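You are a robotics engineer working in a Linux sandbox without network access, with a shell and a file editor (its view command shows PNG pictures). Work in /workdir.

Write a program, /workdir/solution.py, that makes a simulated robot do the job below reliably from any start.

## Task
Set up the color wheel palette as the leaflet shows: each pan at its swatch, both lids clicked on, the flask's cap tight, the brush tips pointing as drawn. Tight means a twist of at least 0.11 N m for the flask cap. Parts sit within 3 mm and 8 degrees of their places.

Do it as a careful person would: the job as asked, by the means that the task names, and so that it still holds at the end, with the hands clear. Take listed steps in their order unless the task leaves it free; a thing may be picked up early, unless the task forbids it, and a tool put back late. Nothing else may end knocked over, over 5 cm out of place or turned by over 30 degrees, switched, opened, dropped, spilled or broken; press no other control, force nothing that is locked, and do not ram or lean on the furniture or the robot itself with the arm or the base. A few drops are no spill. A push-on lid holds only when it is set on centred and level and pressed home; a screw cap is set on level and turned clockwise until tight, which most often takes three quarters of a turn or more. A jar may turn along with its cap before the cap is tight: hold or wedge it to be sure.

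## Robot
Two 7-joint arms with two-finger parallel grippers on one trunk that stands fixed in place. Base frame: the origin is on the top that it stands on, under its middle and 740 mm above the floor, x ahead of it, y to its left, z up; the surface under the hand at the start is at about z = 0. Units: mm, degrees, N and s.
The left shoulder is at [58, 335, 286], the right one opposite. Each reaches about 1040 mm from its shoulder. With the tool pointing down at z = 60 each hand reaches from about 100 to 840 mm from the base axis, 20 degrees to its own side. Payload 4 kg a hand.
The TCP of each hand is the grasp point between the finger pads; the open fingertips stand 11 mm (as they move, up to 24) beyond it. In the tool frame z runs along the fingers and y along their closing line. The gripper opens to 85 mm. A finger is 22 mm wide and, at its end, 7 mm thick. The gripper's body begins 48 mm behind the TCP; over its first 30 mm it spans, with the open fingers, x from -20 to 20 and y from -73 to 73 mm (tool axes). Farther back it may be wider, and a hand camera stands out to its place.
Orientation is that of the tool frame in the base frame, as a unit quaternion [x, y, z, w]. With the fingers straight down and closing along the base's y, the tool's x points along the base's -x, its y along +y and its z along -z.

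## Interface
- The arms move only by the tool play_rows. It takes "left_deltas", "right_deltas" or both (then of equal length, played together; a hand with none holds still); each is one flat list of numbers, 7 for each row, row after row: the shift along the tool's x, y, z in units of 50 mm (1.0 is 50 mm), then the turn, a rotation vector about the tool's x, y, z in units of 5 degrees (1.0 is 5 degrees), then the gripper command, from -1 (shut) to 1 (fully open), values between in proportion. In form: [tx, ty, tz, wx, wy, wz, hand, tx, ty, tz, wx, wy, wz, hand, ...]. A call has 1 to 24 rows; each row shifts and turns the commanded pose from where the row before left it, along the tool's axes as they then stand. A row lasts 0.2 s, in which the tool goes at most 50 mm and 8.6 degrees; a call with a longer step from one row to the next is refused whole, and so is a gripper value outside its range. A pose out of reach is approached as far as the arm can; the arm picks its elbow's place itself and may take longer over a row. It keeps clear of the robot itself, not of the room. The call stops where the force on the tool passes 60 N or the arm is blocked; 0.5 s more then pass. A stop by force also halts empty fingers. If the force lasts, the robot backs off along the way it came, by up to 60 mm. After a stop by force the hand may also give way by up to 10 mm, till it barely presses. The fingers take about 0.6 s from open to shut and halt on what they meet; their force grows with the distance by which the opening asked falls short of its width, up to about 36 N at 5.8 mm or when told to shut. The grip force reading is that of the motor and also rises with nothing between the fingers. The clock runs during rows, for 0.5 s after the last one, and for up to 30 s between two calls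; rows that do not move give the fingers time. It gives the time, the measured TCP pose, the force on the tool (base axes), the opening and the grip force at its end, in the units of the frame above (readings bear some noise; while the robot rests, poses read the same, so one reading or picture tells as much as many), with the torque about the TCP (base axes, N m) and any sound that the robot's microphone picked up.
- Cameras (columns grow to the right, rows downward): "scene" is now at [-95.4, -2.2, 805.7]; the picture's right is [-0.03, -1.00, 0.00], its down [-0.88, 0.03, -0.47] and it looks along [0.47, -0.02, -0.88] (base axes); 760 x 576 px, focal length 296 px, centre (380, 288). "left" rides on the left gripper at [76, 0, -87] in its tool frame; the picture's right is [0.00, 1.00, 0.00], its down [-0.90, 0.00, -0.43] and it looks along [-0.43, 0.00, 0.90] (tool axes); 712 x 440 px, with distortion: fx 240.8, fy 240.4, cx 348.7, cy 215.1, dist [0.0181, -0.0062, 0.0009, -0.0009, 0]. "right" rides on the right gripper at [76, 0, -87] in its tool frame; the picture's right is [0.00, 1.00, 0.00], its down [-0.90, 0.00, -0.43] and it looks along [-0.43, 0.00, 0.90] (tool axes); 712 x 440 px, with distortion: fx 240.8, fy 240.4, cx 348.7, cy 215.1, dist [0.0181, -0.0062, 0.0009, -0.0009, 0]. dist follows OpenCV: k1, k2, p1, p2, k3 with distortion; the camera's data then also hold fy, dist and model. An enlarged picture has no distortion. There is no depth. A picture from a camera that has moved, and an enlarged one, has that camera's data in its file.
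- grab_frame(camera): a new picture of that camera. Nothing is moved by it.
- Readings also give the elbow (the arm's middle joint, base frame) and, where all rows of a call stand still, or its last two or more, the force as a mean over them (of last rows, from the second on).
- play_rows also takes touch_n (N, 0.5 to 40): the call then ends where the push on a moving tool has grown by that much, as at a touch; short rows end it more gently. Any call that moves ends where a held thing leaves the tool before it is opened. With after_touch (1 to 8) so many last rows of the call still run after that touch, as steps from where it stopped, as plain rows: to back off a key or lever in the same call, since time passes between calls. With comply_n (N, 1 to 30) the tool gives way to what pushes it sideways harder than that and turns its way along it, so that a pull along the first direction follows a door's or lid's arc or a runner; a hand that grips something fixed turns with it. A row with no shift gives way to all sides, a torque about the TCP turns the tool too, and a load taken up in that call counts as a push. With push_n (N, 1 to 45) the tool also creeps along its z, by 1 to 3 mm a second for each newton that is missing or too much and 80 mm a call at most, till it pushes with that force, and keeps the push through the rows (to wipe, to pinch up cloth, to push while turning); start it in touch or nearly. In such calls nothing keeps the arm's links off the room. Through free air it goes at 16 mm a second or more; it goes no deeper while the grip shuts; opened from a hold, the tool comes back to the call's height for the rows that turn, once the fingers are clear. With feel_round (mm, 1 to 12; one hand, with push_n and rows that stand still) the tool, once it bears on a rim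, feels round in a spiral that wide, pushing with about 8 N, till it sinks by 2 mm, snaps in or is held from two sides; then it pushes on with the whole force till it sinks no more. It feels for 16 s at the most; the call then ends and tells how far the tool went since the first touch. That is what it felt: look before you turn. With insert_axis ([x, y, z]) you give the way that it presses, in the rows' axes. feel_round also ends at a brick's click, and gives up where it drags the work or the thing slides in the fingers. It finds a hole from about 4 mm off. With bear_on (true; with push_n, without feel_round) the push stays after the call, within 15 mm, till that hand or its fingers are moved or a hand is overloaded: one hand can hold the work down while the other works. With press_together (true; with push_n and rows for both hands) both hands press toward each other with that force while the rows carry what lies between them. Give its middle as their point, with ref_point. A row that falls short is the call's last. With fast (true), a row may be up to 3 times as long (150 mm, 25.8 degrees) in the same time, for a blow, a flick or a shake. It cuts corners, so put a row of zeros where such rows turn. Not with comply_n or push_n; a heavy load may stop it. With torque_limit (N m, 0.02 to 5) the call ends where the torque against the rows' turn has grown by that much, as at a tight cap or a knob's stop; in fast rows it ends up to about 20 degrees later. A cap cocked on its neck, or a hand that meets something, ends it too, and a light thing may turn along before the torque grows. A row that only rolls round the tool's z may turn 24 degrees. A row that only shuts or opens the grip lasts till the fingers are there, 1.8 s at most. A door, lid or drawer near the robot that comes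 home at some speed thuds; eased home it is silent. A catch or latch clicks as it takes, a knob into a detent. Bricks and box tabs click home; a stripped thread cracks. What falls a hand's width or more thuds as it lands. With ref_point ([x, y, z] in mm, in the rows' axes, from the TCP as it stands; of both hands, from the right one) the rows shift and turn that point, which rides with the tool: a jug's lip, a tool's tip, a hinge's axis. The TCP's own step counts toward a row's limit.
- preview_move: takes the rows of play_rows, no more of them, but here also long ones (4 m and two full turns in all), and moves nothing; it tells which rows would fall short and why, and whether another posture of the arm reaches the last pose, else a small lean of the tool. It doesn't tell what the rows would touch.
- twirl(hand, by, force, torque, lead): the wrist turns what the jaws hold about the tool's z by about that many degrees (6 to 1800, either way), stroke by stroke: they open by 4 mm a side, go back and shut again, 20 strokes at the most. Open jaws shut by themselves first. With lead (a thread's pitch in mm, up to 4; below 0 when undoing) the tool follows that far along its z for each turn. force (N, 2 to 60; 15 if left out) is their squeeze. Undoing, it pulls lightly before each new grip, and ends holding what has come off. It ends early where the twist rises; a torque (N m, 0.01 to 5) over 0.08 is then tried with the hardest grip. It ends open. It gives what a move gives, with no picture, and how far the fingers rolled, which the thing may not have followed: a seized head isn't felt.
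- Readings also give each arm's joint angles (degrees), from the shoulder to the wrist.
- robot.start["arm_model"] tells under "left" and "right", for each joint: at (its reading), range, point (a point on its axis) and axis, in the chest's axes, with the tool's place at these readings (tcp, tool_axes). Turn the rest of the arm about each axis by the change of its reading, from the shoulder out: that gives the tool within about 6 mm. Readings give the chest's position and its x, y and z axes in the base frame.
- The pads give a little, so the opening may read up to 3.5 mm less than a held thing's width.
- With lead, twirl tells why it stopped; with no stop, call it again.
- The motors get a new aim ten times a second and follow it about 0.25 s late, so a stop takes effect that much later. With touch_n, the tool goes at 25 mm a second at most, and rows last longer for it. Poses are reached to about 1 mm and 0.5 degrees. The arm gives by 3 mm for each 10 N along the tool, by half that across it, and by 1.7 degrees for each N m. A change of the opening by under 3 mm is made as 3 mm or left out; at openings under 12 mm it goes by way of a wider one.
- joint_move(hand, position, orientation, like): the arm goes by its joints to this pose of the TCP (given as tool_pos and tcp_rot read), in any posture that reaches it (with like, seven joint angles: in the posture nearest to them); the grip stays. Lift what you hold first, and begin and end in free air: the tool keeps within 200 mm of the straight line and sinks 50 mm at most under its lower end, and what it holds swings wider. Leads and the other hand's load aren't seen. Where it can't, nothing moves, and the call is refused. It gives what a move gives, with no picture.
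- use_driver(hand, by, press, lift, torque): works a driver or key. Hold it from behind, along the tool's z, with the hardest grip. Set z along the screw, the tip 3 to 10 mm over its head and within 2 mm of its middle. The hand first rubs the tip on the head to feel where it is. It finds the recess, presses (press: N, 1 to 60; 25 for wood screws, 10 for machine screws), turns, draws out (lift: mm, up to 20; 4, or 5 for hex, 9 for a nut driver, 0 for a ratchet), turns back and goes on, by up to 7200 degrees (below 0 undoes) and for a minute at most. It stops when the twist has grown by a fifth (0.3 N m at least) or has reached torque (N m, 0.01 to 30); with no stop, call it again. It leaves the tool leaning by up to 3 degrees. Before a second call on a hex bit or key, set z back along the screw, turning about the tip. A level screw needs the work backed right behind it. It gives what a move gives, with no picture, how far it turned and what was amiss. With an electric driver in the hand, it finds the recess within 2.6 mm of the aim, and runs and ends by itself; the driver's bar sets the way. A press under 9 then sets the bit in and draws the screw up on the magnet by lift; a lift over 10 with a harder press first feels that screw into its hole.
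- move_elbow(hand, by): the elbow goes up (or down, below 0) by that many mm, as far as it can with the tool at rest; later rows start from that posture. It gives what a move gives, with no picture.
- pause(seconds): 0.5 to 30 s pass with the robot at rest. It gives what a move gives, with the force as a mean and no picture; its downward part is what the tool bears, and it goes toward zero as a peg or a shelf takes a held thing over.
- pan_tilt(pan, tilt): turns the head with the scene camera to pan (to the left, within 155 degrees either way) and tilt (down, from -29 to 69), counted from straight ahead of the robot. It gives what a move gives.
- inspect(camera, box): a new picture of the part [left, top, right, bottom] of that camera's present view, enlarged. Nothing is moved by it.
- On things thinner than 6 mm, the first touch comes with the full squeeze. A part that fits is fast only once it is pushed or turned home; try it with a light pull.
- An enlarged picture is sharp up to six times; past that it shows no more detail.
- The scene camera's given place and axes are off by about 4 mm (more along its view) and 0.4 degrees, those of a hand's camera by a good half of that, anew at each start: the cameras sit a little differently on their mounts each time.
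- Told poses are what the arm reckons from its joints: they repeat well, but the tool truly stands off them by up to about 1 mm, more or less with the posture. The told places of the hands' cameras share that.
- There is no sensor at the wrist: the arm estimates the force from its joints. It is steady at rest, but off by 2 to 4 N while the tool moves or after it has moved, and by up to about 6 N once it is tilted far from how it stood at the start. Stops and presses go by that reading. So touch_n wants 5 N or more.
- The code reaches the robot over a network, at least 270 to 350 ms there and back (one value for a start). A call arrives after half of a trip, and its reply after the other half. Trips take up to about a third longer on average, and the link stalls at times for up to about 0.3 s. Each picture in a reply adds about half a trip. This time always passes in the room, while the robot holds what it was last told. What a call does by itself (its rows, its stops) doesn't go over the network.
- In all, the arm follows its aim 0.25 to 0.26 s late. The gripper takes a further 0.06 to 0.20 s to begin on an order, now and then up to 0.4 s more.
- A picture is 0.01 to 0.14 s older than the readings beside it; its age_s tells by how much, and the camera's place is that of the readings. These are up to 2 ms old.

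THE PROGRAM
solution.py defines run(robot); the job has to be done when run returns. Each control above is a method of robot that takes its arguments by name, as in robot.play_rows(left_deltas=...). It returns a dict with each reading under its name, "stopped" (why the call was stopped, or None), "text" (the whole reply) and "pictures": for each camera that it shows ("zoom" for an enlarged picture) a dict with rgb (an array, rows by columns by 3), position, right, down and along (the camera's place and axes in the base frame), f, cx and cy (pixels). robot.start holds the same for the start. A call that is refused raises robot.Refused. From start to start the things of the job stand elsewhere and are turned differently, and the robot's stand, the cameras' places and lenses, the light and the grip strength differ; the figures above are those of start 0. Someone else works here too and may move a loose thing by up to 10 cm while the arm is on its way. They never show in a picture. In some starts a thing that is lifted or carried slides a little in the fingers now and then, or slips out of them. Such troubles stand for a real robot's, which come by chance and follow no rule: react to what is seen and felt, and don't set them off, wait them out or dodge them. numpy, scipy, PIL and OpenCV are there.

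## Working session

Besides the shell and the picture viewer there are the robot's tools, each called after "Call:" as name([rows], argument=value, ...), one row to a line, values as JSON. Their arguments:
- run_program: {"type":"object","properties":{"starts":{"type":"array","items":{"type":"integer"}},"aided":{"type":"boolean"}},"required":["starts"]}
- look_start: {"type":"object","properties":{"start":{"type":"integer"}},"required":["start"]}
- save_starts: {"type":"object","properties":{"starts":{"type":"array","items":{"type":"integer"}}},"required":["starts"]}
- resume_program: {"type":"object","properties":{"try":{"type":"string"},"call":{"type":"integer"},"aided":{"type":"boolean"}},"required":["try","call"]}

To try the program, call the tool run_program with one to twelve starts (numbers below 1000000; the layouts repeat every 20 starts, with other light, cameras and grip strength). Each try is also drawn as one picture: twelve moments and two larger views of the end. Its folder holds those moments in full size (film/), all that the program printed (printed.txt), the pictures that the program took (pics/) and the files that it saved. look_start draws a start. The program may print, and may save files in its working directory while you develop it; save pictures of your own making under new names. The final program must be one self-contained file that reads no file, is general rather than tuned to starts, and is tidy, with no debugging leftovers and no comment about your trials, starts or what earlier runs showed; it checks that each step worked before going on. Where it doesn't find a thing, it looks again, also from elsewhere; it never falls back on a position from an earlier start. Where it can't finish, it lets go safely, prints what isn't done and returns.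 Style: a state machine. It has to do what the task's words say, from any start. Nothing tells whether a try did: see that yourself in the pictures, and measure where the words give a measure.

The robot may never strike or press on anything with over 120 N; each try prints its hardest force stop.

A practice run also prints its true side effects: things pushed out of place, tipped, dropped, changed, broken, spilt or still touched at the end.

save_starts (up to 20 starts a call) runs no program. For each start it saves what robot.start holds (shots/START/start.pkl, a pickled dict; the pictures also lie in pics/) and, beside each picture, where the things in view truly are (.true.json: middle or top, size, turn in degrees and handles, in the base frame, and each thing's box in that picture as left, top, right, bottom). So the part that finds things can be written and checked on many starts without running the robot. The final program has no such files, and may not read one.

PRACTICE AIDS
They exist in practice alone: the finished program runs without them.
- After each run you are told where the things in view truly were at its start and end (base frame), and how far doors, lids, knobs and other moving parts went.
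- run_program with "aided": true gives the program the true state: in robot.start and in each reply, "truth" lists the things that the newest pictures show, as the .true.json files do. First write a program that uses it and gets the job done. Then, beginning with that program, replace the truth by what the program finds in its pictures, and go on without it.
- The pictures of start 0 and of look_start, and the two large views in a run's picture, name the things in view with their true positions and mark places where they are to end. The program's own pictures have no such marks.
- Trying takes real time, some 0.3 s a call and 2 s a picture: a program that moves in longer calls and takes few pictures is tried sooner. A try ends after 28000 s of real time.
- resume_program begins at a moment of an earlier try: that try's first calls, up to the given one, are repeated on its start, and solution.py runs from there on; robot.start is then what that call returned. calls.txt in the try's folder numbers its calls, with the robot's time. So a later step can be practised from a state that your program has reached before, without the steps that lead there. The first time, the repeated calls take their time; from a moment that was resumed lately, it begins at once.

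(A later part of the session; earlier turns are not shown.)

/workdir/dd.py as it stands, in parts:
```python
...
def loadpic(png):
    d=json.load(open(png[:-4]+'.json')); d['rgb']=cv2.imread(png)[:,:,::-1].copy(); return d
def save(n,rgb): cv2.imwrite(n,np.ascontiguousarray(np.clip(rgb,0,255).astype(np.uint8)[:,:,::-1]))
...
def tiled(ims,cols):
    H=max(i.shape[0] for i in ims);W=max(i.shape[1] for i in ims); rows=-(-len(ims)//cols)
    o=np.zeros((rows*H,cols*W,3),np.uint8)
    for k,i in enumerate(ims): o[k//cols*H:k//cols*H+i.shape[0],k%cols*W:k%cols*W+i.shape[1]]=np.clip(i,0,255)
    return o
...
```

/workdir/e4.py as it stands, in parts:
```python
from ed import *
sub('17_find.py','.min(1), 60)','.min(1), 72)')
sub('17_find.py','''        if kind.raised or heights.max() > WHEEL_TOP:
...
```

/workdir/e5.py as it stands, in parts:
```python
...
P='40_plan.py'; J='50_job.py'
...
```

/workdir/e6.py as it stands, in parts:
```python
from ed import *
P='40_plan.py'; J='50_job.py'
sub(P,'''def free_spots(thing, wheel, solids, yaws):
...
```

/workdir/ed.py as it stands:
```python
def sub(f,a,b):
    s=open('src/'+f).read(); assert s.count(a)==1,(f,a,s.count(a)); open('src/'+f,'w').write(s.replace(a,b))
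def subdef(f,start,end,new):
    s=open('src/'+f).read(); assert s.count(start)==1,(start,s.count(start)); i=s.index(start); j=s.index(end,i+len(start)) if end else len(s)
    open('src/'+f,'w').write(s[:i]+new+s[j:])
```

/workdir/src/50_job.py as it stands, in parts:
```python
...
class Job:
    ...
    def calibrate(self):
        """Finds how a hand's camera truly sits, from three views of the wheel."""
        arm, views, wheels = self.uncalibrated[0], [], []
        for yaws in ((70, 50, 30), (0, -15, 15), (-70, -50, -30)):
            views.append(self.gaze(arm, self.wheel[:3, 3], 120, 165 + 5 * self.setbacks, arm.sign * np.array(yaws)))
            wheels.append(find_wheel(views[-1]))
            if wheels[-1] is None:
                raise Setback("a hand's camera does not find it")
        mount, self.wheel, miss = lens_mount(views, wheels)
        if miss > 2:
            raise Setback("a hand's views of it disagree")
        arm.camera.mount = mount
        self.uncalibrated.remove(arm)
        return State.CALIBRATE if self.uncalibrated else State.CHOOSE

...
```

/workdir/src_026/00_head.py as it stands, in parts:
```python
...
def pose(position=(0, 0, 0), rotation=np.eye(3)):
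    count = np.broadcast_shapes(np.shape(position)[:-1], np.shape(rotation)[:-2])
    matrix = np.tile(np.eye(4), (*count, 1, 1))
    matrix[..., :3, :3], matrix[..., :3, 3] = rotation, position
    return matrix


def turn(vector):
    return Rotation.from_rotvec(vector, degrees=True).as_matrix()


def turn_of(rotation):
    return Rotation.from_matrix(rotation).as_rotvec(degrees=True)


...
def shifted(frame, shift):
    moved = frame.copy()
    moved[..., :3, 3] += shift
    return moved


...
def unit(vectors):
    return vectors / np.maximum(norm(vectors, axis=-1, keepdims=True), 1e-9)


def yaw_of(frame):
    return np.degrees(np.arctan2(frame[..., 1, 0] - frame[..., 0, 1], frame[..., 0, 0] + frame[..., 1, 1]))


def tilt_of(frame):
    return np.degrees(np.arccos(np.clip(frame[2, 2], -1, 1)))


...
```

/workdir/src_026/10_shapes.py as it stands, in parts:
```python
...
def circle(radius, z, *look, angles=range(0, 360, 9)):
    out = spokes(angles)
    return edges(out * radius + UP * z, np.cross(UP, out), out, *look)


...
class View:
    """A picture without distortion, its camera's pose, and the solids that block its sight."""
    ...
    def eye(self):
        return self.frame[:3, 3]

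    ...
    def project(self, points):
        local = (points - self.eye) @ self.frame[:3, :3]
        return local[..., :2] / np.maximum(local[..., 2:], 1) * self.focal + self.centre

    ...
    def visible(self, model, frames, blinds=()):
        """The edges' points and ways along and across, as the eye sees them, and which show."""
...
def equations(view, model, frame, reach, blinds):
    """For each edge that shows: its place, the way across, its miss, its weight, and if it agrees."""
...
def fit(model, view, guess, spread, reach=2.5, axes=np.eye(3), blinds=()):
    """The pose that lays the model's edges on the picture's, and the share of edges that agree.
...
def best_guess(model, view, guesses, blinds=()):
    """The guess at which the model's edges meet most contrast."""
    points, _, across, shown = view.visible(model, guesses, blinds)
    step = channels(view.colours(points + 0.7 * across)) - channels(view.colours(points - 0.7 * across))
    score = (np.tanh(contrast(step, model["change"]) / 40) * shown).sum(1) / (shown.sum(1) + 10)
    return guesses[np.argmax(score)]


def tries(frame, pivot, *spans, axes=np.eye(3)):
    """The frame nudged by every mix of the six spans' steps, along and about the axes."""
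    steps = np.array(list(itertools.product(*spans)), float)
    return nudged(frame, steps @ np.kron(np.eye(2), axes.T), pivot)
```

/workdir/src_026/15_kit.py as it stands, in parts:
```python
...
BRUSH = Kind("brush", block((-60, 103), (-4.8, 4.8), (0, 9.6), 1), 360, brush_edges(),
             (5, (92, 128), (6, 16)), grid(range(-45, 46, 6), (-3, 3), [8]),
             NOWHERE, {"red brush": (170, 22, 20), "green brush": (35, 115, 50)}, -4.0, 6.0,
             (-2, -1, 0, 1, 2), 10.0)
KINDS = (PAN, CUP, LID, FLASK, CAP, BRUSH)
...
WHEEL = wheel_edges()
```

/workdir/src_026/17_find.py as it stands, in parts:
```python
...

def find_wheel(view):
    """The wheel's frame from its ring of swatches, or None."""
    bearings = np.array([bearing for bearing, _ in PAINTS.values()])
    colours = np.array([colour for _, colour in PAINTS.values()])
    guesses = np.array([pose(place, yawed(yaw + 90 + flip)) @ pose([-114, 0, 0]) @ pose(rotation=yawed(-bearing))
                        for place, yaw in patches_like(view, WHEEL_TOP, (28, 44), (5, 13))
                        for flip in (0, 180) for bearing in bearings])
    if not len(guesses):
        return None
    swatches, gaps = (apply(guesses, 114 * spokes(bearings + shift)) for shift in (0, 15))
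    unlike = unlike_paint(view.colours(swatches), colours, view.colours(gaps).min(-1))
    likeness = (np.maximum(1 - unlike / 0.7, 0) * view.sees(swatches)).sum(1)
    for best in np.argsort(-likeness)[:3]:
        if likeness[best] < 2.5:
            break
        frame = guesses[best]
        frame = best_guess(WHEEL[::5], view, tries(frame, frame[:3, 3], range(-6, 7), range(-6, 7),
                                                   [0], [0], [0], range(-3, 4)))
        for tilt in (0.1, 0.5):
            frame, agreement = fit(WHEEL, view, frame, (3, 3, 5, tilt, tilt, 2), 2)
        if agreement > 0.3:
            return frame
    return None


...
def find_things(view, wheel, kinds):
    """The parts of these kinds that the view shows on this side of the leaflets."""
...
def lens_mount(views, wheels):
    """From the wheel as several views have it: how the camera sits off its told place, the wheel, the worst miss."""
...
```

View /workdir/runs/027_start131/film.png

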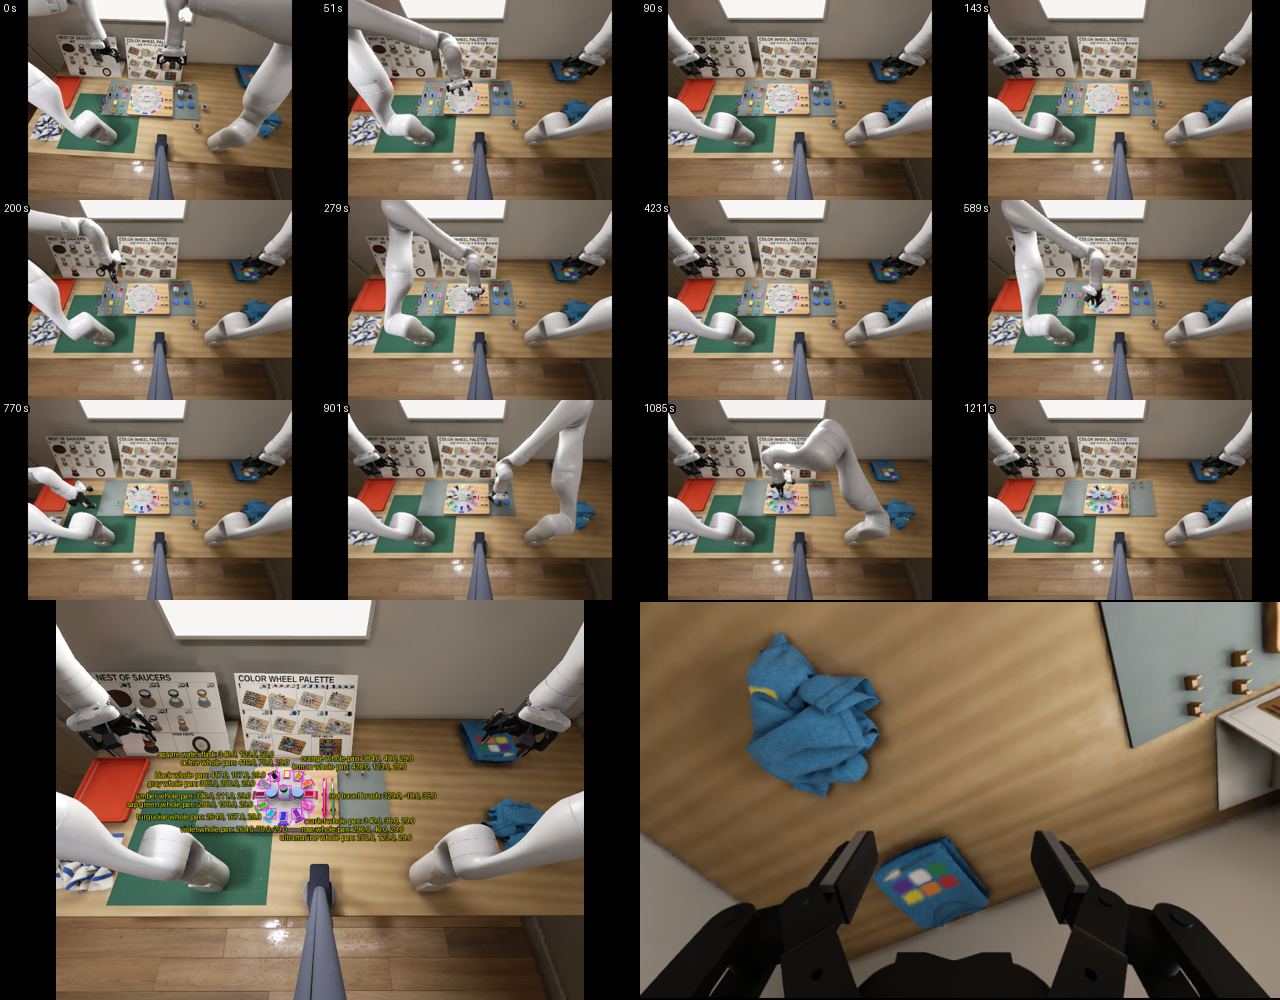

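```bash
cd /workdir && cat rp.py && cat dd.py | head -60 && cat runs/027_start131/pics/023_zoom.json && ls runs/027_start131/pics | grep png | sed -n 40,110p | tr '\n' ' '
```

```text
"""dev: replay of recorded views"""
from dd import *
import sys
for f in sorted(glob.glob('src/*.py')): exec(open(f).read())
KN={k.name:k for k in KINDS}
_Z={}
def recs(run,what=None,kind=None):
    R=pickle.load(open(run+'/rec.pkl','rb'))
    for r in R: r['run']=run
    return [r for r in R if (what is None or r['what']==what) and (kind is None or r.get('kind')==kind)]
def allrecs(pre,what=None,kind=None): return [r for run in sorted(glob.glob('runs/'+pre+'*')) if os.path.exists(run+'/rec.pkl') for r in recs(run,what,kind)]
def vw(r):
    run=r['run']
    if run not in _Z: _Z[run]=sorted(glob.glob(run+'/pics/*_zoom.png'),key=lambda f:int(os.path.basename(f).split('_')[0]))
    v=r['view']; return View([loadpic(_Z[run][i]) for i in v['zooms']],v['mount']).behind([Solid(*b) for b in v['blinds']])
def crop(v,kind,frames,rad=26,size=420,text='',cols=((255,0,255),(0,255,255),(255,255,0))):
    c=apply(frames[0],UP*kind.body.size[2]/2); u=v.project(c); sc=size/(2*rad/v.grain(c))
    im=cv2.warpAffine(v.rgb,np.array([[sc,0,size/2-sc*u[0]],[0,sc,size/2-sc*u[1]]]),(size,size),flags=cv2.INTER_CUBIC)
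    for f,col in zip(frames,cols):
        if col is None: continue
        P,_,_,sh=v.visible(kind.model,f)
        for p in (v.project(P[sh])-u)*sc+size/2: cv2.circle(im,tuple(np.round(p*16).astype(int)),20,col,-1,cv2.LINE_AA,4)
    cv2.putText(im,text,(4,16),0,.5,(0,0,0),3); cv2.putText(im,text,(4,16),0,.5,(255,255,255),1)
    return im
def tag(r): return '%s#%d %s'%(r['run'].split('start')[1],r['view']['call'],r.get('step','')[:9])
"""dev: load the survey collections"""
import glob,json,pickle,cv2,numpy as np,os
np.set_printoptions(precision=2,suppress=True,linewidth=170)
def loadpic(png):
    d=json.load(open(png[:-4]+'.json')); d['rgb']=cv2.imread(png)[:,:,::-1].copy(); return d
def save(n,rgb): cv2.imwrite(n,np.ascontiguousarray(np.clip(rgb,0,255).astype(np.uint8)[:,:,::-1]))
RUNS=sorted(glob.glob('runs/010_*')+glob.glob('runs/011_*'))
def survey(run):
    F=sorted(glob.glob(run+'/pics/*_zoom.png')); o=pickle.load(open(run+'/c1.pkl','rb')); out={}; i=0; truth={}
    for k,v in o.items():
        out[k]=[loadpic(f) for f in F[i:i+len(v)]]; i+=len(v)
        for z in v:
            for t in (z['truth'] or []):
                key=(t['name'],round(t['centre'][0]/10),round(t['centre'][1]/10)); truth[key]=t
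    return out,list(truth.values())
def tiled(ims,cols):
    H=max(i.shape[0] for i in ims);W=max(i.shape[1] for i in ims); rows=-(-len(ims)//cols)
    o=np.zeros((rows*H,cols*W,3),np.uint8)
    for k,i in enumerate(ims): o[k//cols*H:k//cols*H+i.shape[0],k%cols*W:k%cols*W+i.shape[1]]=np.clip(i,0,255)
    return o
def mosaic(ps):
    f=ps[0]['f']; x0=min(-p['cx'] for p in ps); y0=min(-p['cy'] for p in ps)
    x1=max(p['rgb'].shape[1]-p['cx'] for p in ps); y1=max(p['rgb'].shape[0]-p['cy'] for p in ps)
    o=np.zeros((int(y1-y0),int(x1-x0),3),np.uint8)
    for p in ps: cv2.warpAffine(p['rgb'],np.float32([[1,0,-p['cx']-x0],[0,1,-p['cy']-y0]]),o.shape[1::-1],o,borderMode=cv2.BORDER_TRANSPARENT)
    return dict(ps[0],rgb=o,cx=-x0,cy=-y0)
{"position": [323.8, 103.5, 272.6], "right": [-0.7656, 0.6433, -0.0018], "down": [0.6397, 0.7616, 0.1029], "along": [0.0676, 0.0775, -0.9947], "f": 470.3, "cx": 353.7, "cy": 234.3, "age_s": 0.039}071_zoom.png 072_zoom.png 073_zoom.png 074_zoom.png 077_zoom.png 079_zoom.png 081_zoom.png 085_scene.png 086_zoom.png 087_zoom.png 088_zoom.png 089_zoom.png 090_zoom.png 091_zoom.png 094_zoom.png 096_zoom.png 098_zoom.png 102_scene.png 103_zoom.png 104_zoom.png 105_zoom.png 106_zoom.png 107_zoom.png 108_zoom.png 111_zoom.png 113_zoom.png 115_zoom.png 118_zoom.png 120_zoom.png 128_zoom.png 138_zoom.png 139_zoom.png 140_zoom.png 141_zoom.png 144_zoom.png 146_zoom.png 154_zoom.png 157_zoom.png 162_zoom.png 166_zoom.png 171_zoom.png 175_zoom.png 179_zoom.png 182_zoom.png 189_zoom.png 200_zoom.png 201_zoom.png 202_zoom.png 203_zoom.png 205_zoom.png 207_zoom.png 215_zoom.png 225_zoom.png 226_zoom.png 227_zoom.png 228_zoom.png 230_zoom.png 232_zoom.png 240_zoom.png 249_scene.png 250_zoom.png 251_zoom.png 252_zoom.png 253_zoom.png 254_zoom.png 255_zoom.png 257_zoom.png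 259_zoom.png 262_zoom.png 264_zoom.png 266_zoom.png 
```

```bash
cd /workdir && cat > g1.py <<'E'
from rp import *
run='runs/027_start131'
sets=[(14,16,19),(23,26,28),(41,43,46),(59,61,64),(77,79,81),(94,96,98),(111,113,115)]
ims=[]
for s in sets:
    views=[View([loadpic(f'{run}/pics/{n:03d}_zoom.png')]) for n in s]
    ws=[find_wheel(v) for v in views]
    for n,v,w in zip(s,views,ws):
        f,a=fit(WHEEL,v,w,(3,3,5,.5,.5,2),2)
        print(n,'wheel',w[:3,3],'yaw %.2f tilt %.2f agree %.2f'%(yaw_of(w),tilt_of(w),a))
        if s in (sets[1],sets[-1]):
            im=v.rgb.copy(); P,_,_,sh=v.visible(WHEEL,w)
            for p in v.project(P[sh]): cv2.circle(im,tuple(np.round(p*16).astype(int)),10,(255,0,255),-1,cv2.LINE_AA,4)
            ims.append(im)
    m,w,miss=lens_mount(views,ws); print('   mount',m[:3,3],turn_of(m[:3,:3]),'wheel',w[:3,3],yaw_of(w),'miss %.2f'%miss)
save('v/d5.png',tiled(ims,3))
E
python g1.py
```

```text
14 wheel [340.72 124.26  26.32] yaw 0.03 tilt 0.42 agree 0.95
16 wheel [340.39 124.43  26.35] yaw 0.02 tilt 0.43 agree 0.98
19 wheel [338.38 123.53  26.05] yaw 0.12 tilt 0.40 agree 0.98
   mount [0.21 0.16 3.33] [ 0.07 -0.37  0.01] wheel [340.22 122.99  23.  ] -0.029500546177058797 miss 0.37
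23 wheel [341.19 121.74  24.85] yaw -0.99 tilt 0.69 agree 0.53
26 wheel [340.33 122.41  27.79] yaw -0.33 tilt 0.43 agree 0.99
28 wheel [338.33 123.64  29.6 ] yaw 0.12 tilt 0.18 agree 0.98
   mount [ 0.6  -0.48  4.4 ] [ 0.06  0.1  -0.45] wheel [340.45 123.3   23.  ] 0.05030982798554295 miss 3.66
41 wheel [344.4  123.58  23.34] yaw 1.88 tilt 0.29 agree 0.32
43 wheel [338.13 123.1   22.98] yaw -1.75 tilt 0.33 agree 0.31
46 wheel [338.36 123.67  29.56] yaw 0.12 tilt 0.17 agree 0.98
   mount [ 3.58 -2.14  1.78] [ 0.04  0.03 -0.21] wheel [338.3  126.49  23.  ] 0.29408358831627596 miss 6.05
59 wheel [340.54 123.37  30.13] yaw 0.09 tilt 0.16 agree 0.96
61 wheel [344.28 123.24  23.62] yaw 1.85 tilt 0.42 agree 0.30
64 wheel [338.   122.54  24.44] yaw -1.61 tilt 0.11 agree 0.34
   mount [ 3.97 -0.69  2.9 ] [ 0.23 -0.03  0.04] wheel [339.31 126.37  23.  ] 0.07144691973712973 miss 5.31
77 wheel [343.88 123.47  23.04] yaw 1.67 tilt 0.68 agree 0.34
79 wheel [343.54 122.64  23.84] yaw 1.44 tilt 0.40 agree 0.33
81 wheel [338.37 123.61  29.71] yaw 0.11 tilt 0.18 agree 0.98
   mount [ 3.1  -1.68  1.99] [ 0.27  0.4  -0.25] wheel [339.33 127.34  23.  ] 1.3952049674096771 miss 4.09
94 wheel [340.48 123.1   30.04] yaw 0.10 tilt 0.16 agree 0.98
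96 wheel [343.1  123.12  24.88] yaw -1.04 tilt 0.55 agree 0.56
98 wheel [337.76 121.87  23.92] yaw 1.86 tilt 0.73 agree 0.34
   mount [ 2.87 -0.15  3.2 ] [ 0.21 -0.06  0.26] wheel [339.8  124.75  23.  ] 0.04203735931941348 miss 3.94
111 wheel [340.51 123.28  29.89] yaw 0.11 tilt 0.15 agree 0.99
113 wheel [340.37 123.16  29.97] yaw 0.13 tilt 0.14 agree 0.98
115 wheel [341.11 123.22  27.16] yaw -0.67 tilt 0.24 agree 0.99
   mount [-3.03 -0.61  6.1 ] [-0.02  0.09  0.09] wheel [341.56 120.53  23.  ] -0.20916588730163518 miss 1.86
```

View /workdir/v/d5.png

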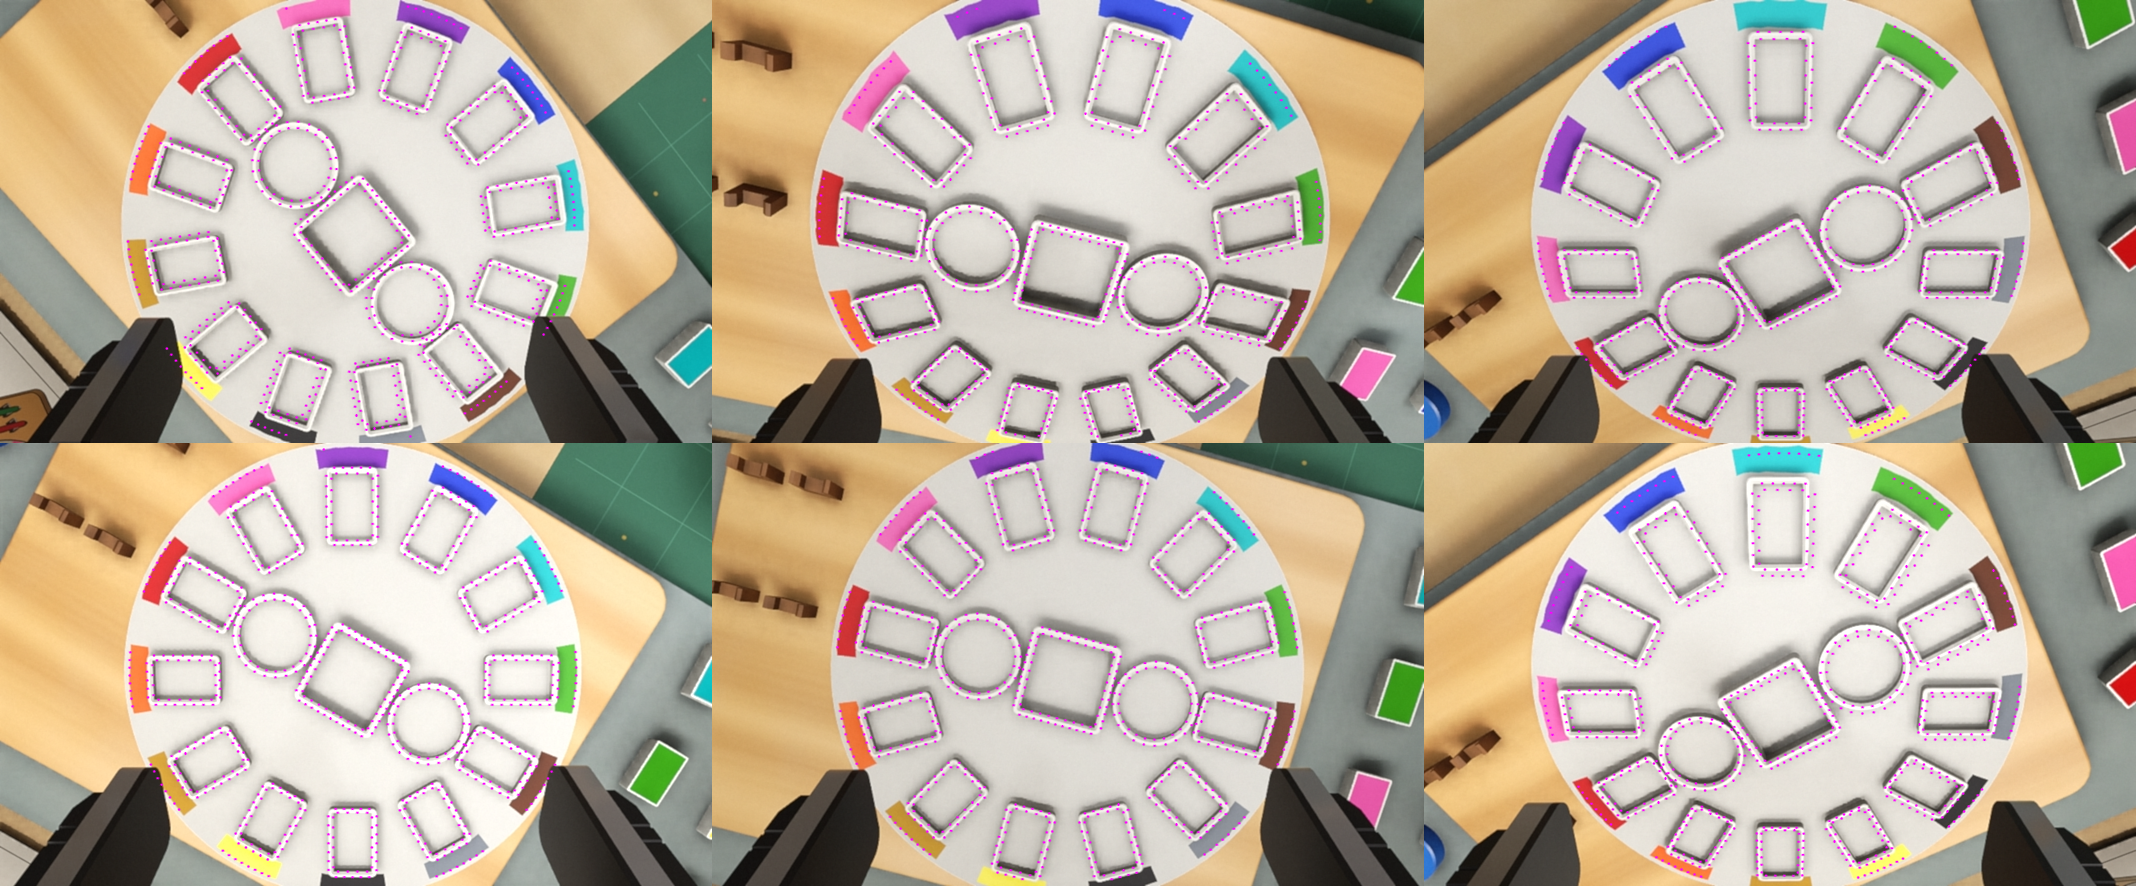

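```bash
cd /workdir && cp -r src src_027 && cat > g2.py <<'E'
from rp import *
import time
from multiprocessing import Pool
def cal(run):
    Z=sorted(glob.glob(run+'/pics/*_zoom.png'),key=lambda f:int(os.path.basename(f).split('_')[0]))
    return [Z[6:9],Z[9:12]]
def job(a):
    run,k,extra=a
    files=cal(run)[k]
    m0=pose(extra[:3],turn(extra[3:]))
    views=[]
    for f in files:
        v=View([loadpic(f)]); v.told=v.told@m0; v.frame=v.told; views.append(v)
    t=time.process_time()
    ws=[find_wheel(v) for v in views]
    t=time.process_time()-t
    if any(w is None for w in ws): return run,k,None,None,None,t
    ag=[equations(v,WHEEL,w,0.5,())[4].mean() for v,w in zip(views,ws)]
    m,w,miss=lens_mount(views,ws); m=m0@m
    return run,k,np.append(m[:3,3],turn_of(m[:3,:3])),miss,min(ag),t
if __name__=='__main__':
    runs=sorted(glob.glob('runs/027_*')+glob.glob('runs/026_*')+glob.glob('runs/021_*')+glob.glob('runs/019_*'))
    with Pool(8) as p:
        base=p.map(job,[(r,k,np.zeros(6)) for r in runs for k in (0,1)])
        M=np.array([b[2] for b in base if b[2] is not None]); print('mount sd',M.std(0),'max',np.abs(M).max(0))
        print('miss',np.percentile([b[3] for b in base],[50,90,98,100]),'agree',np.percentile([b[4] for b in base],[0,2,10,50]),'t',np.mean([b[5] for b in base]))
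        for b in base:
            if b[3]>0.8 or b[4]<0.85: print(b)
        rng=np.random.default_rng(0)
        args=[(r,k,rng.normal(size=6)*[2,2,5,.3,.3,.3]) for r in runs for k in (0,1)]
        out=p.map(job,args)
        bad=[(o[0],o[1],a[2][:3],o[3],o[4]) for a,o,b in zip(args,out,base) if o[2] is None or np.abs(o[2]-b[2])[:3].max()>0.6]
        print('with extra offsets: bad',len(bad),'of',len(out))
        for b in bad[:10]: print(b)
E
nproc; time python g2.py
```

```text
2
mount sd [1.41 1.31 2.67 0.12 0.13 0.08] max [3.32 4.79 6.36 0.3  0.37 0.45]
miss [0.3  0.48 2.61 3.67] agree [0.33 0.59 0.92 0.95] t 1.0564546169761901
('runs/019_start105', 0, array([ 0.09, -0.13, -5.81,  0.09,  0.11,  0.02]), np.float64(2.061117269843013), np.float64(0.7010107367518268), 0.888751149)
('runs/026_start123', 1, array([ 2.7 ,  0.71,  4.39, -0.07,  0.29, -0.07]), np.float64(3.672179948786315), np.float64(0.3279074803118107), 0.9774547400000007)
('runs/026_start129', 1, array([ 0.51,  1.35,  2.09,  0.07, -0.02,  0.03]), np.float64(0.4059552509394777), np.float64(0.8437936937821705), 1.159069668999999)
('runs/027_start131', 1, array([ 0.6 , -0.48,  4.4 ,  0.06,  0.1 , -0.45]), np.float64(3.6635417577780487), np.float64(0.3653657442628642), 0.9568618600000001)
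with extra offsets: bad 23 of 84
('runs/019_start101', 0, array([-4.65, -0.44, -6.23]), np.float64(3.372415536855069), np.float64(0.350223702851771))
('runs/019_start105', 0, array([-0.87, -2.34,  8.7 ]), None, None)
('runs/019_start107', 1, array([-0.57,  3.15, -2.16]), np.float64(5.510934519545749), np.float64(0.3044873010359843))
('runs/021_start112', 0, array([ 0.64, -0.72, -9.51]), np.float64(4.908707585502146), np.float64(0.31263827997019916))
('runs/021_start112', 1, array([-0.58,  0.17, -4.25]), np.float64(3.368850707246544), np.float64(0.3496814905457428))
('runs/021_start113', 1, array([-1.06, -0.47,  9.08]), np.float64(1.2058626487602808), np.float64(0.3745124816067315))
('runs/021_start114', 1, array([ 1.23, -0.3 , -7.37]), np.float64(4.441444527047288), np.float64(0.30336973973933334))
('runs/026_start118', 0, array([-0.01, -1.12, -4.34]), np.float64(5.644558046457767), np.float64(0.36056264805447324))
('runs/026_start119', 1, array([-2.51, -2.36, -8.84]), np.float64(7.084466186823061), np.float64(0.4195368217317473))
('runs/026_start121', 1, array([-1.66,  4.69, -3.52]), np.float64(3.5821410493060064), np.float64(0.3612520601941537))
real	1m39.813s
user	3m7.382s
sys	0m8.316s
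```

```bash
cd /workdir && cat > /tmp/e.py <<'E'
from ed import *
sub('17_find.py','''def find_wheel(view):
''','''def lock_on(view, guess):
    """The wheel's frame near the guess, and its agreement."""
    shifts = range(-6, 7)
    frame = best_guess(WHEEL[::5], view, tries(guess, guess[:3, 3], shifts, shifts, [0], [0], [0], range(-3, 4)))
    for tilt in (0.1, 0.5, 0.5):
        frame, agreement = fit(WHEEL, view, frame, (3, 3, 5, tilt, tilt, 2), 2)
    return frame, agreement


def find_wheel(view):
''')
sub('17_find.py','''        frame = guesses[best]
        frame = best_guess(WHEEL[::5], view, tries(frame, frame[:3, 3], range(-6, 7), range(-6, 7),
                                                   [0], [0], [0], range(-3, 4)))
        for tilt in (0.1, 0.5):
            frame, agreement = fit(WHEEL, view, frame, (3, 3, 5, tilt, tilt, 2), 2)
        if agreement > 0.3:
''','''        nearer = unit(view.eye - guesses[best, :3, 3])
        frame, agreement = max((lock_on(view, shifted(guesses[best], depth * nearer)) for depth in range(-10, 11, 5)),
                               key=lambda result: result[1])
        if agreement > 0.3:
''')
E
cp /tmp/e.py e_.py && python e_.py && sed -i 's/Pool(8)/Pool(2)/' g2.py && time python g2.py
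```

```text
mount sd [1.39 1.32 2.8  0.13 0.13 0.07] max [3.42 4.82 6.83 0.3  0.38 0.18]
miss [0.31 0.48 0.65 0.68] agree [0.84 0.86 0.93 0.95] t 5.058756976119048
('runs/026_start129', 1, array([ 0.51,  1.36,  2.09,  0.07, -0.02,  0.03]), np.float64(0.4087211645879094), np.float64(0.8438525014941576), 4.766659468)
with extra offsets: bad 5 of 84
('runs/026_start123', 1, array([ -0.44,  -1.06, -14.68]), np.float64(11.545205719449157), np.float64(0.3124013826026242))
('runs/027_start131', 1, array([ 0.45,  2.32, -5.44]), np.float64(12.078510075288424), np.float64(0.33879675609367643))
('runs/027_start135', 1, array([-2.27, -0.31,  5.39]), np.float64(0.4863988442350333), np.float64(0.9708862904455731))
('runs/027_start136', 0, array([ 1.91,  1.09, -0.77]), np.float64(0.4657113191498878), np.float64(0.9471785612903452))
('runs/027_start139', 1, array([ 0.32,  2.8 , -1.97]), np.float64(1.0067159477275038), np.float64(0.9649866422900091))
real	7m22.200s
user	13m40.866s
sys	0m33.737s
```

```bash
cd /workdir && cat > e_.py <<'E'
from ed import *
sub('17_find.py','for depth in range(-10, 11, 5)),','for depth in range(-12, 13, 6)),')
sub('50_job.py','        if miss > 2:\n','        if miss > 1.2 + 0.1 * self.setbacks:\n')
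E
python e_.py && cat > g3.py <<'E'
from rp import *
import sys
ims=[]
for run in sorted(glob.glob('runs/%s*'%sys.argv[1])):
    Z=sorted(glob.glob(run+'/pics/*_zoom.png'),key=lambda f:int(os.path.basename(f).split('_')[0]))
    v=View([loadpic(f) for f in Z[-4:]])
    im=cv2.resize(v.rgb,(520,int(520*v.rgb.shape[0]/v.rgb.shape[1])),interpolation=cv2.INTER_AREA)
    cv2.putText(im,run[-3:],(4,18),0,.6,(0,0,0),4); cv2.putText(im,run[-3:],(4,18),0,.6,(255,255,255),1)
    ims.append(im)
save('v/d5.png',tiled(ims,3))
E
python g3.py 027_
```

```text
(no output)
```

View /workdir/v/d5.png

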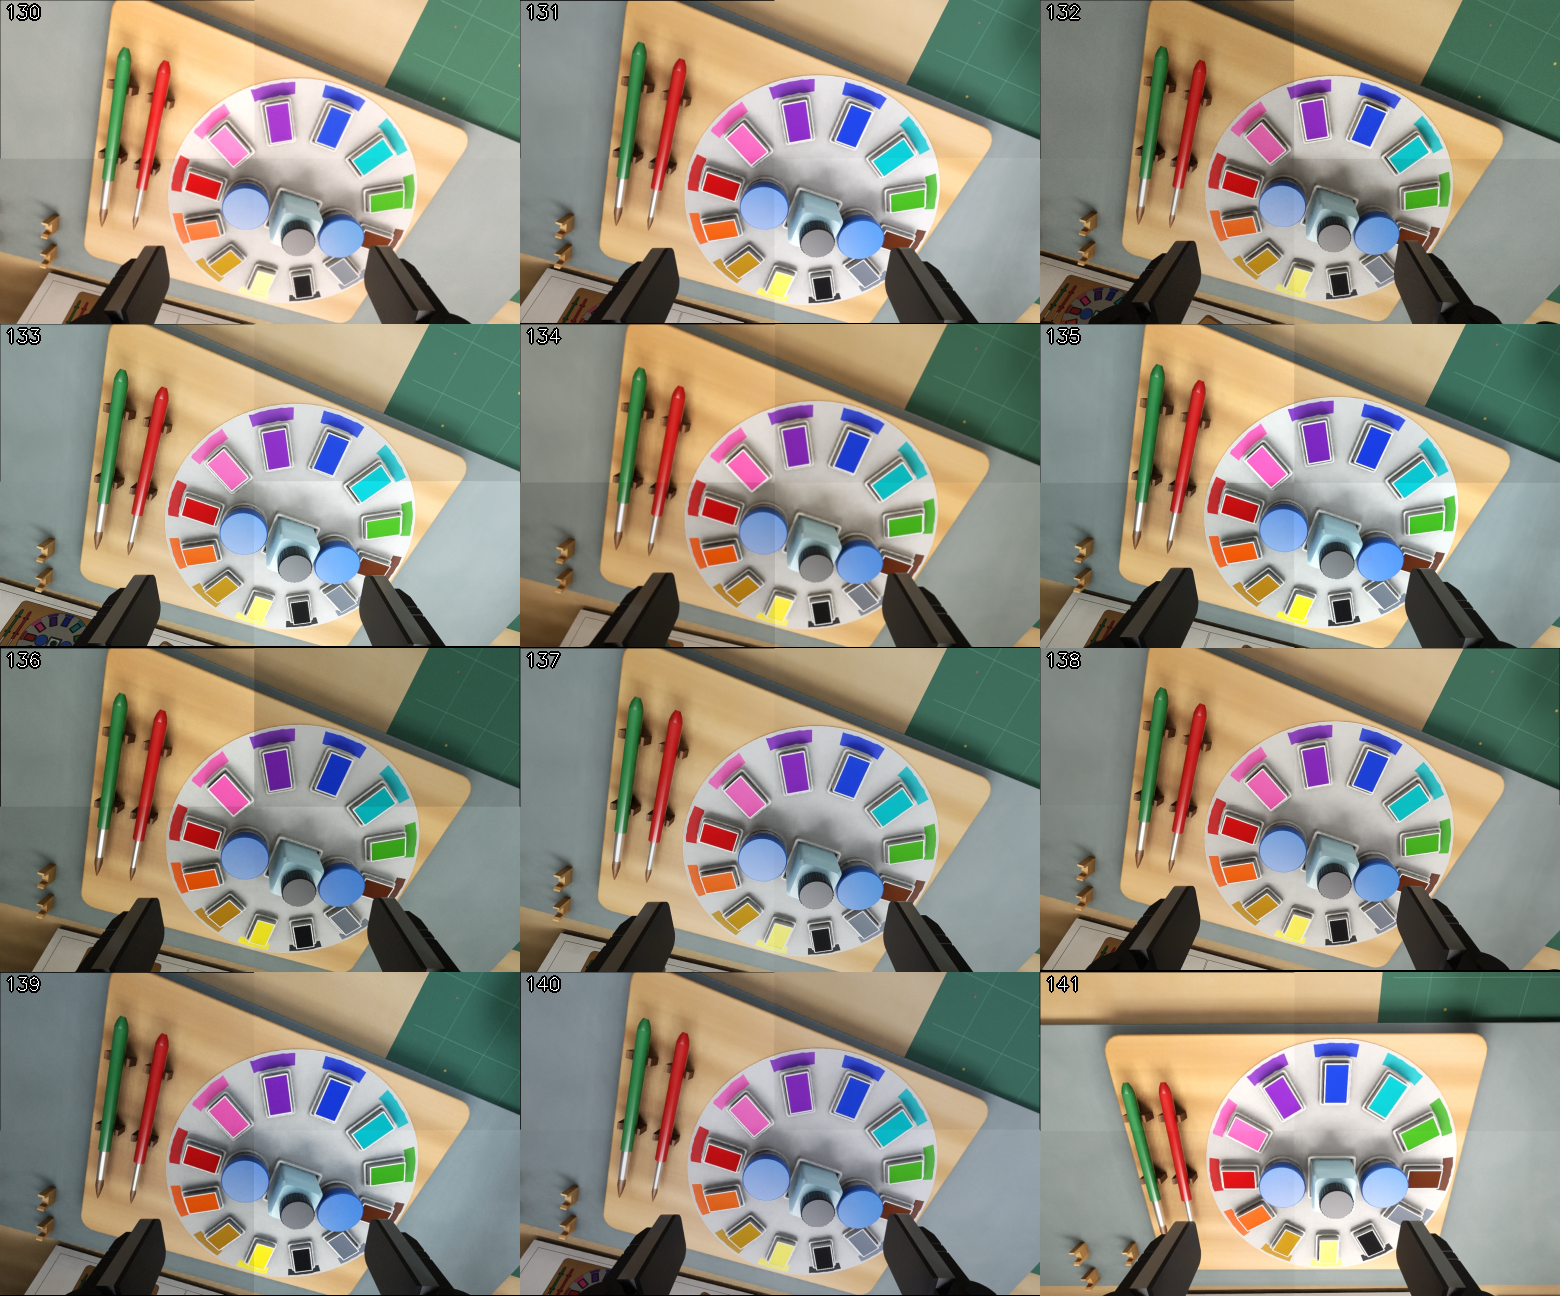

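```bash
cd /workdir && for s in 130 140; do echo == $s; ls runs/027_start$s/pics | grep scene.png | tr '\n' ' '; echo; awk '{d=$2-p; p=$2; if (d>11) printf "%s:%s(%.0f) ", $1,$4,d}' runs/027_start$s/calls.txt; echo; done; tail -62 runs/027_start140/calls.txt | awk '{printf "%s:%s ", $1,$4}'; echo; ls runs/027_start140/pics | grep zoom.png | tail -22 | tr '\n' ' '
```

```text
== 130
000_scene.png 005_scene.png 346_scene.png 
11:joint_move(17) 30:joint_move(12) 35:joint_move(13) 244:joint_move(15) 314:joint_move(14) 319:joint_move(18) 324:joint_move(15) 325:joint_move(11) 330:joint_move(12) 341:joint_move(14) 346:joint_move(18) 462:twirl(51) 463:twirl(41) 
== 140
000_scene.png 005_scene.png 175_scene.png 
11:joint_move(17) 416:joint_move(13) 436:twirl(60) 437:twirl(41) 
438:play_rows 439:play_rows 440:inspect 441:play_rows 442:play_rows 443:joint_move 444:inspect 445:play_rows 446:inspect 447:play_rows 448:play_rows 449:joint_move 450:inspect 451:inspect 452:inspect 453:inspect 454:joint_move 455:inspect 456:play_rows 457:inspect 458:play_rows 459:play_rows 460:play_rows 461:play_rows 462:play_rows 463:play_rows 464:inspect 465:play_rows 466:play_rows 467:inspect 468:play_rows 469:play_rows 470:play_rows 471:inspect 472:play_rows 473:play_rows 474:joint_move 475:inspect 476:play_rows 477:inspect 478:play_rows 479:play_rows 480:play_rows 481:play_rows 482:play_rows 483:play_rows 484:inspect 485:play_rows 486:play_rows 487:inspect 488:play_rows 489:play_rows 490:play_rows 491:inspect 492:play_rows 493:play_rows 494:joint_move 495:inspect 496:inspect 497:inspect 498:inspect 499:joint_move 
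482_zoom.png 489_zoom.png 494_zoom.png 496_zoom.png 500_zoom.png 501_zoom.png 502_zoom.png 503_zoom.png 505_zoom.png 507_zoom.png 515_zoom.png 518_zoom.png 522_zoom.png 526_zoom.png 528_zoom.png 535_zoom.png 538_zoom.png 543_zoom.png 547_zoom.png 548_zoom.png 549_zoom.png 550_zoom.png 
```

View /workdir/runs/027_start130/film.png

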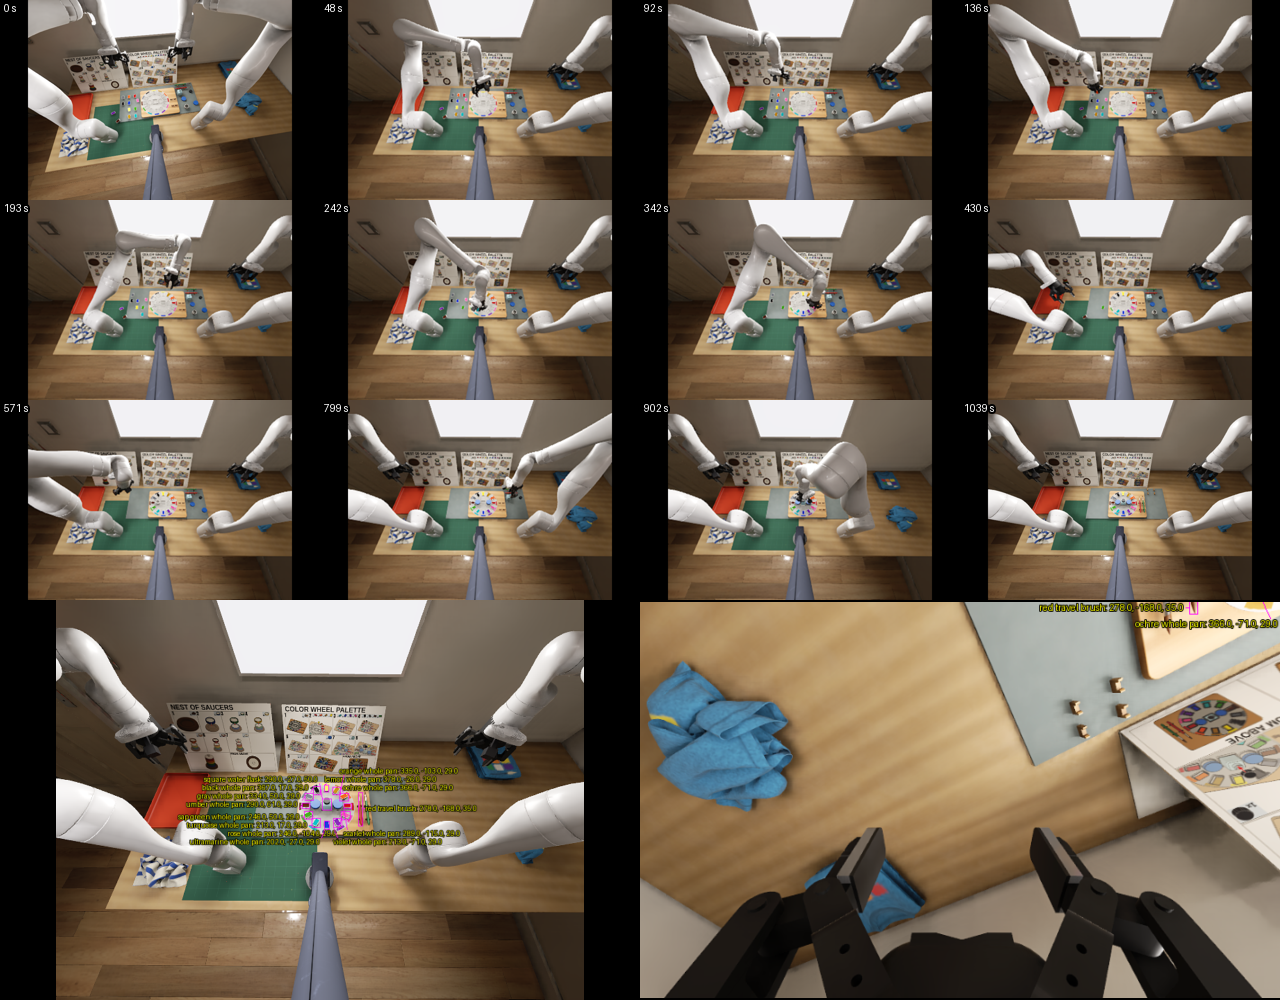

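```bash
cd /workdir && cat > g4.py <<'E'
from rp import *
from g2 import cal
run='runs/027_start140'
views=[View([loadpic(f)]) for f in cal(run)[0]]
m,w,miss=lens_mount(views,[find_wheel(v) for v in views]); print(m[:3,3],miss)
ims=[]
for n in (494,496):
    v=View([loadpic(f'{run}/pics/{n}_zoom.png')],m)
    th=find_things(v,w,KINDS)
    im=v.rgb.copy()
    for t in th:
        print(n,t.kind.name,t.middle,'yaw %.0f tilt %.1f agree %.2f merit %.2f'%(yaw_of(t.frame),tilt_of(t.frame),t.agreement,t.merit),t.tint,'%.2f'%t.oddness, t.unlike if t.kind is BRUSH else '')
        P,_,_,sh=v.visible(t.kind.model,t.frame)
        for p in v.project(P[sh]): cv2.circle(im,tuple(np.round(p*16).astype(int)),14,(255,0,255),-1,cv2.LINE_AA,4)
    ims.append(im)
save('v/d5.png',tiled(ims,2))
E
python g4.py
```

```text
[-1.51  2.58 -2.31] 0.260454951150475
494 brush [ 444.96 -235.09   23.45] yaw -90 tilt 0.0 agree 1.00 merit 0.99 red brush 0.02 {'red brush': np.float64(0.015534748582962072), 'green brush': np.float64(1.4109995093246885)}
494 brush [ 484.92 -235.41   22.82] yaw -90 tilt 0.0 agree 1.00 merit 0.97 green brush 0.07 {'red brush': np.float64(1.4169426180470632), 'green brush': np.float64(0.06696184746959384)}
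496 brush [ 485.03 -235.31   22.76] yaw -90 tilt 0.0 agree 1.00 merit 0.94 green brush 0.12 {'red brush': np.float64(1.469714226469307), 'green brush': np.float64(0.1245392510480534)}
496 brush [ 443.59 -235.5    17.91] yaw -90 tilt 0.0 agree 0.67 merit 0.66 red brush 0.02 {'red brush': np.float64(0.015534748582962072), 'green brush': np.float64(1.4109995093246885)}
```

View /workdir/v/d5.png

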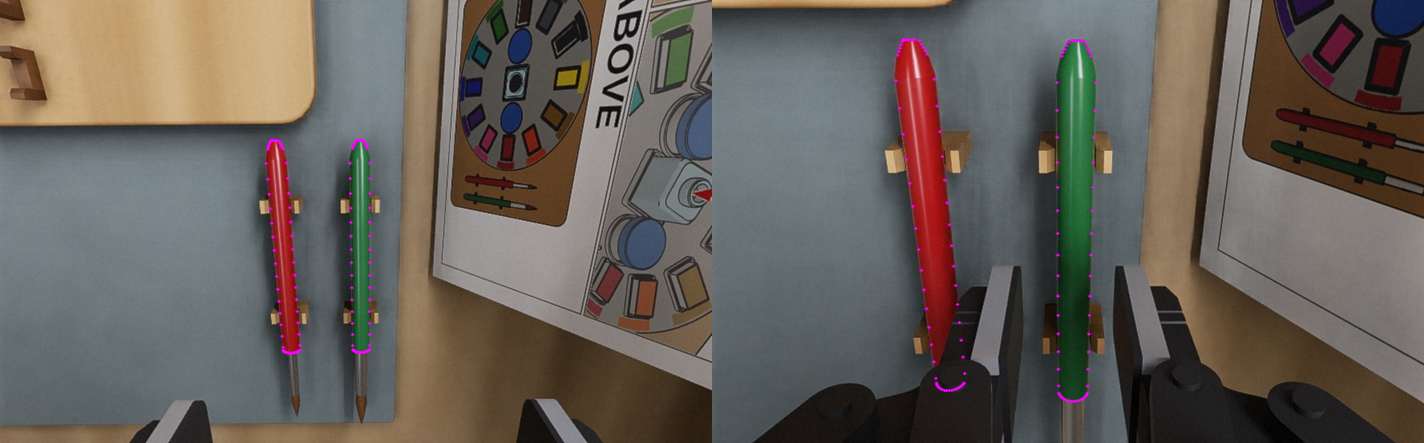

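```bash
cd /workdir && cat > g5.py <<'E'
from rp import *
from g2 import cal
run='runs/027_start140'
M={}
for k in (0,1):
    views=[View([loadpic(f)]) for f in cal(run)[k]]
    M[k],w,miss=lens_mount(views,[find_wheel(v) for v in views])
Z=sorted(glob.glob(run+'/pics/*_zoom.png'),key=lambda f:int(os.path.basename(f).split('_')[0]))
groups=[]
for f in Z:
    p=loadpic(f); n=int(os.path.basename(f).split('_')[0])
    if groups and groups[-1][1][-1]['position']==p['position'] and n==groups[-1][0]+len(groups[-1][1]): groups[-1][1].append(p)
    else: groups.append((n,[p]))
for n,ps in groups:
    if n>504 or (ps[0]['position'][2]<200): continue
    m=np.eye(4) if len(ps)==6 else M[0 if n>300 else 1]
    v=View(ps,m)
    for t in find_things(v,w,(BRUSH,)):
        print(n,len(ps),t.middle,'yaw %.0f tilt %.1f agree %.2f merit %.2f grain %.2f'%(yaw_of(t.frame),tilt_of(t.frame),t.agreement,t.merit,t.grain),t.tint,'%.2f'%t.oddness)
E
python g5.py
```

```text
8 4 [ 455.38 -240.38   18.27] yaw -90 tilt 0.0 agree 0.98 merit 0.97 grain 0.69 red brush 0.02
8 4 [ 495.41 -240.34   18.83] yaw -90 tilt 0.0 agree 0.91 merit 0.86 grain 0.70 green brush 0.10
176 6 [ 456.93 -237.71   18.56] yaw -90 tilt 0.0 agree 0.98 merit 0.98 grain 0.69 red brush 0.02
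176 6 [ 497.49 -237.95   18.3 ] yaw -90 tilt 0.0 agree 0.90 merit 0.86 grain 0.70 green brush 0.09
420 1 [ 445.28 -235.36   23.2 ] yaw -90 tilt 0.0 agree 1.00 merit 0.99 grain 0.44 red brush 0.01
420 1 [ 485.39 -235.62   22.68] yaw -90 tilt 0.0 agree 0.98 merit 0.95 grain 0.44 green brush 0.07
494 1 [ 444.96 -235.09   23.45] yaw -90 tilt 0.0 agree 1.00 merit 0.99 grain 0.54 red brush 0.02
494 1 [ 484.92 -235.41   22.82] yaw -90 tilt 0.0 agree 1.00 merit 0.97 grain 0.54 green brush 0.07
501 3 [ 445.61 -235.3    23.63] yaw -90 tilt 0.0 agree 1.00 merit 0.99 grain 0.22 red brush 0.01
```

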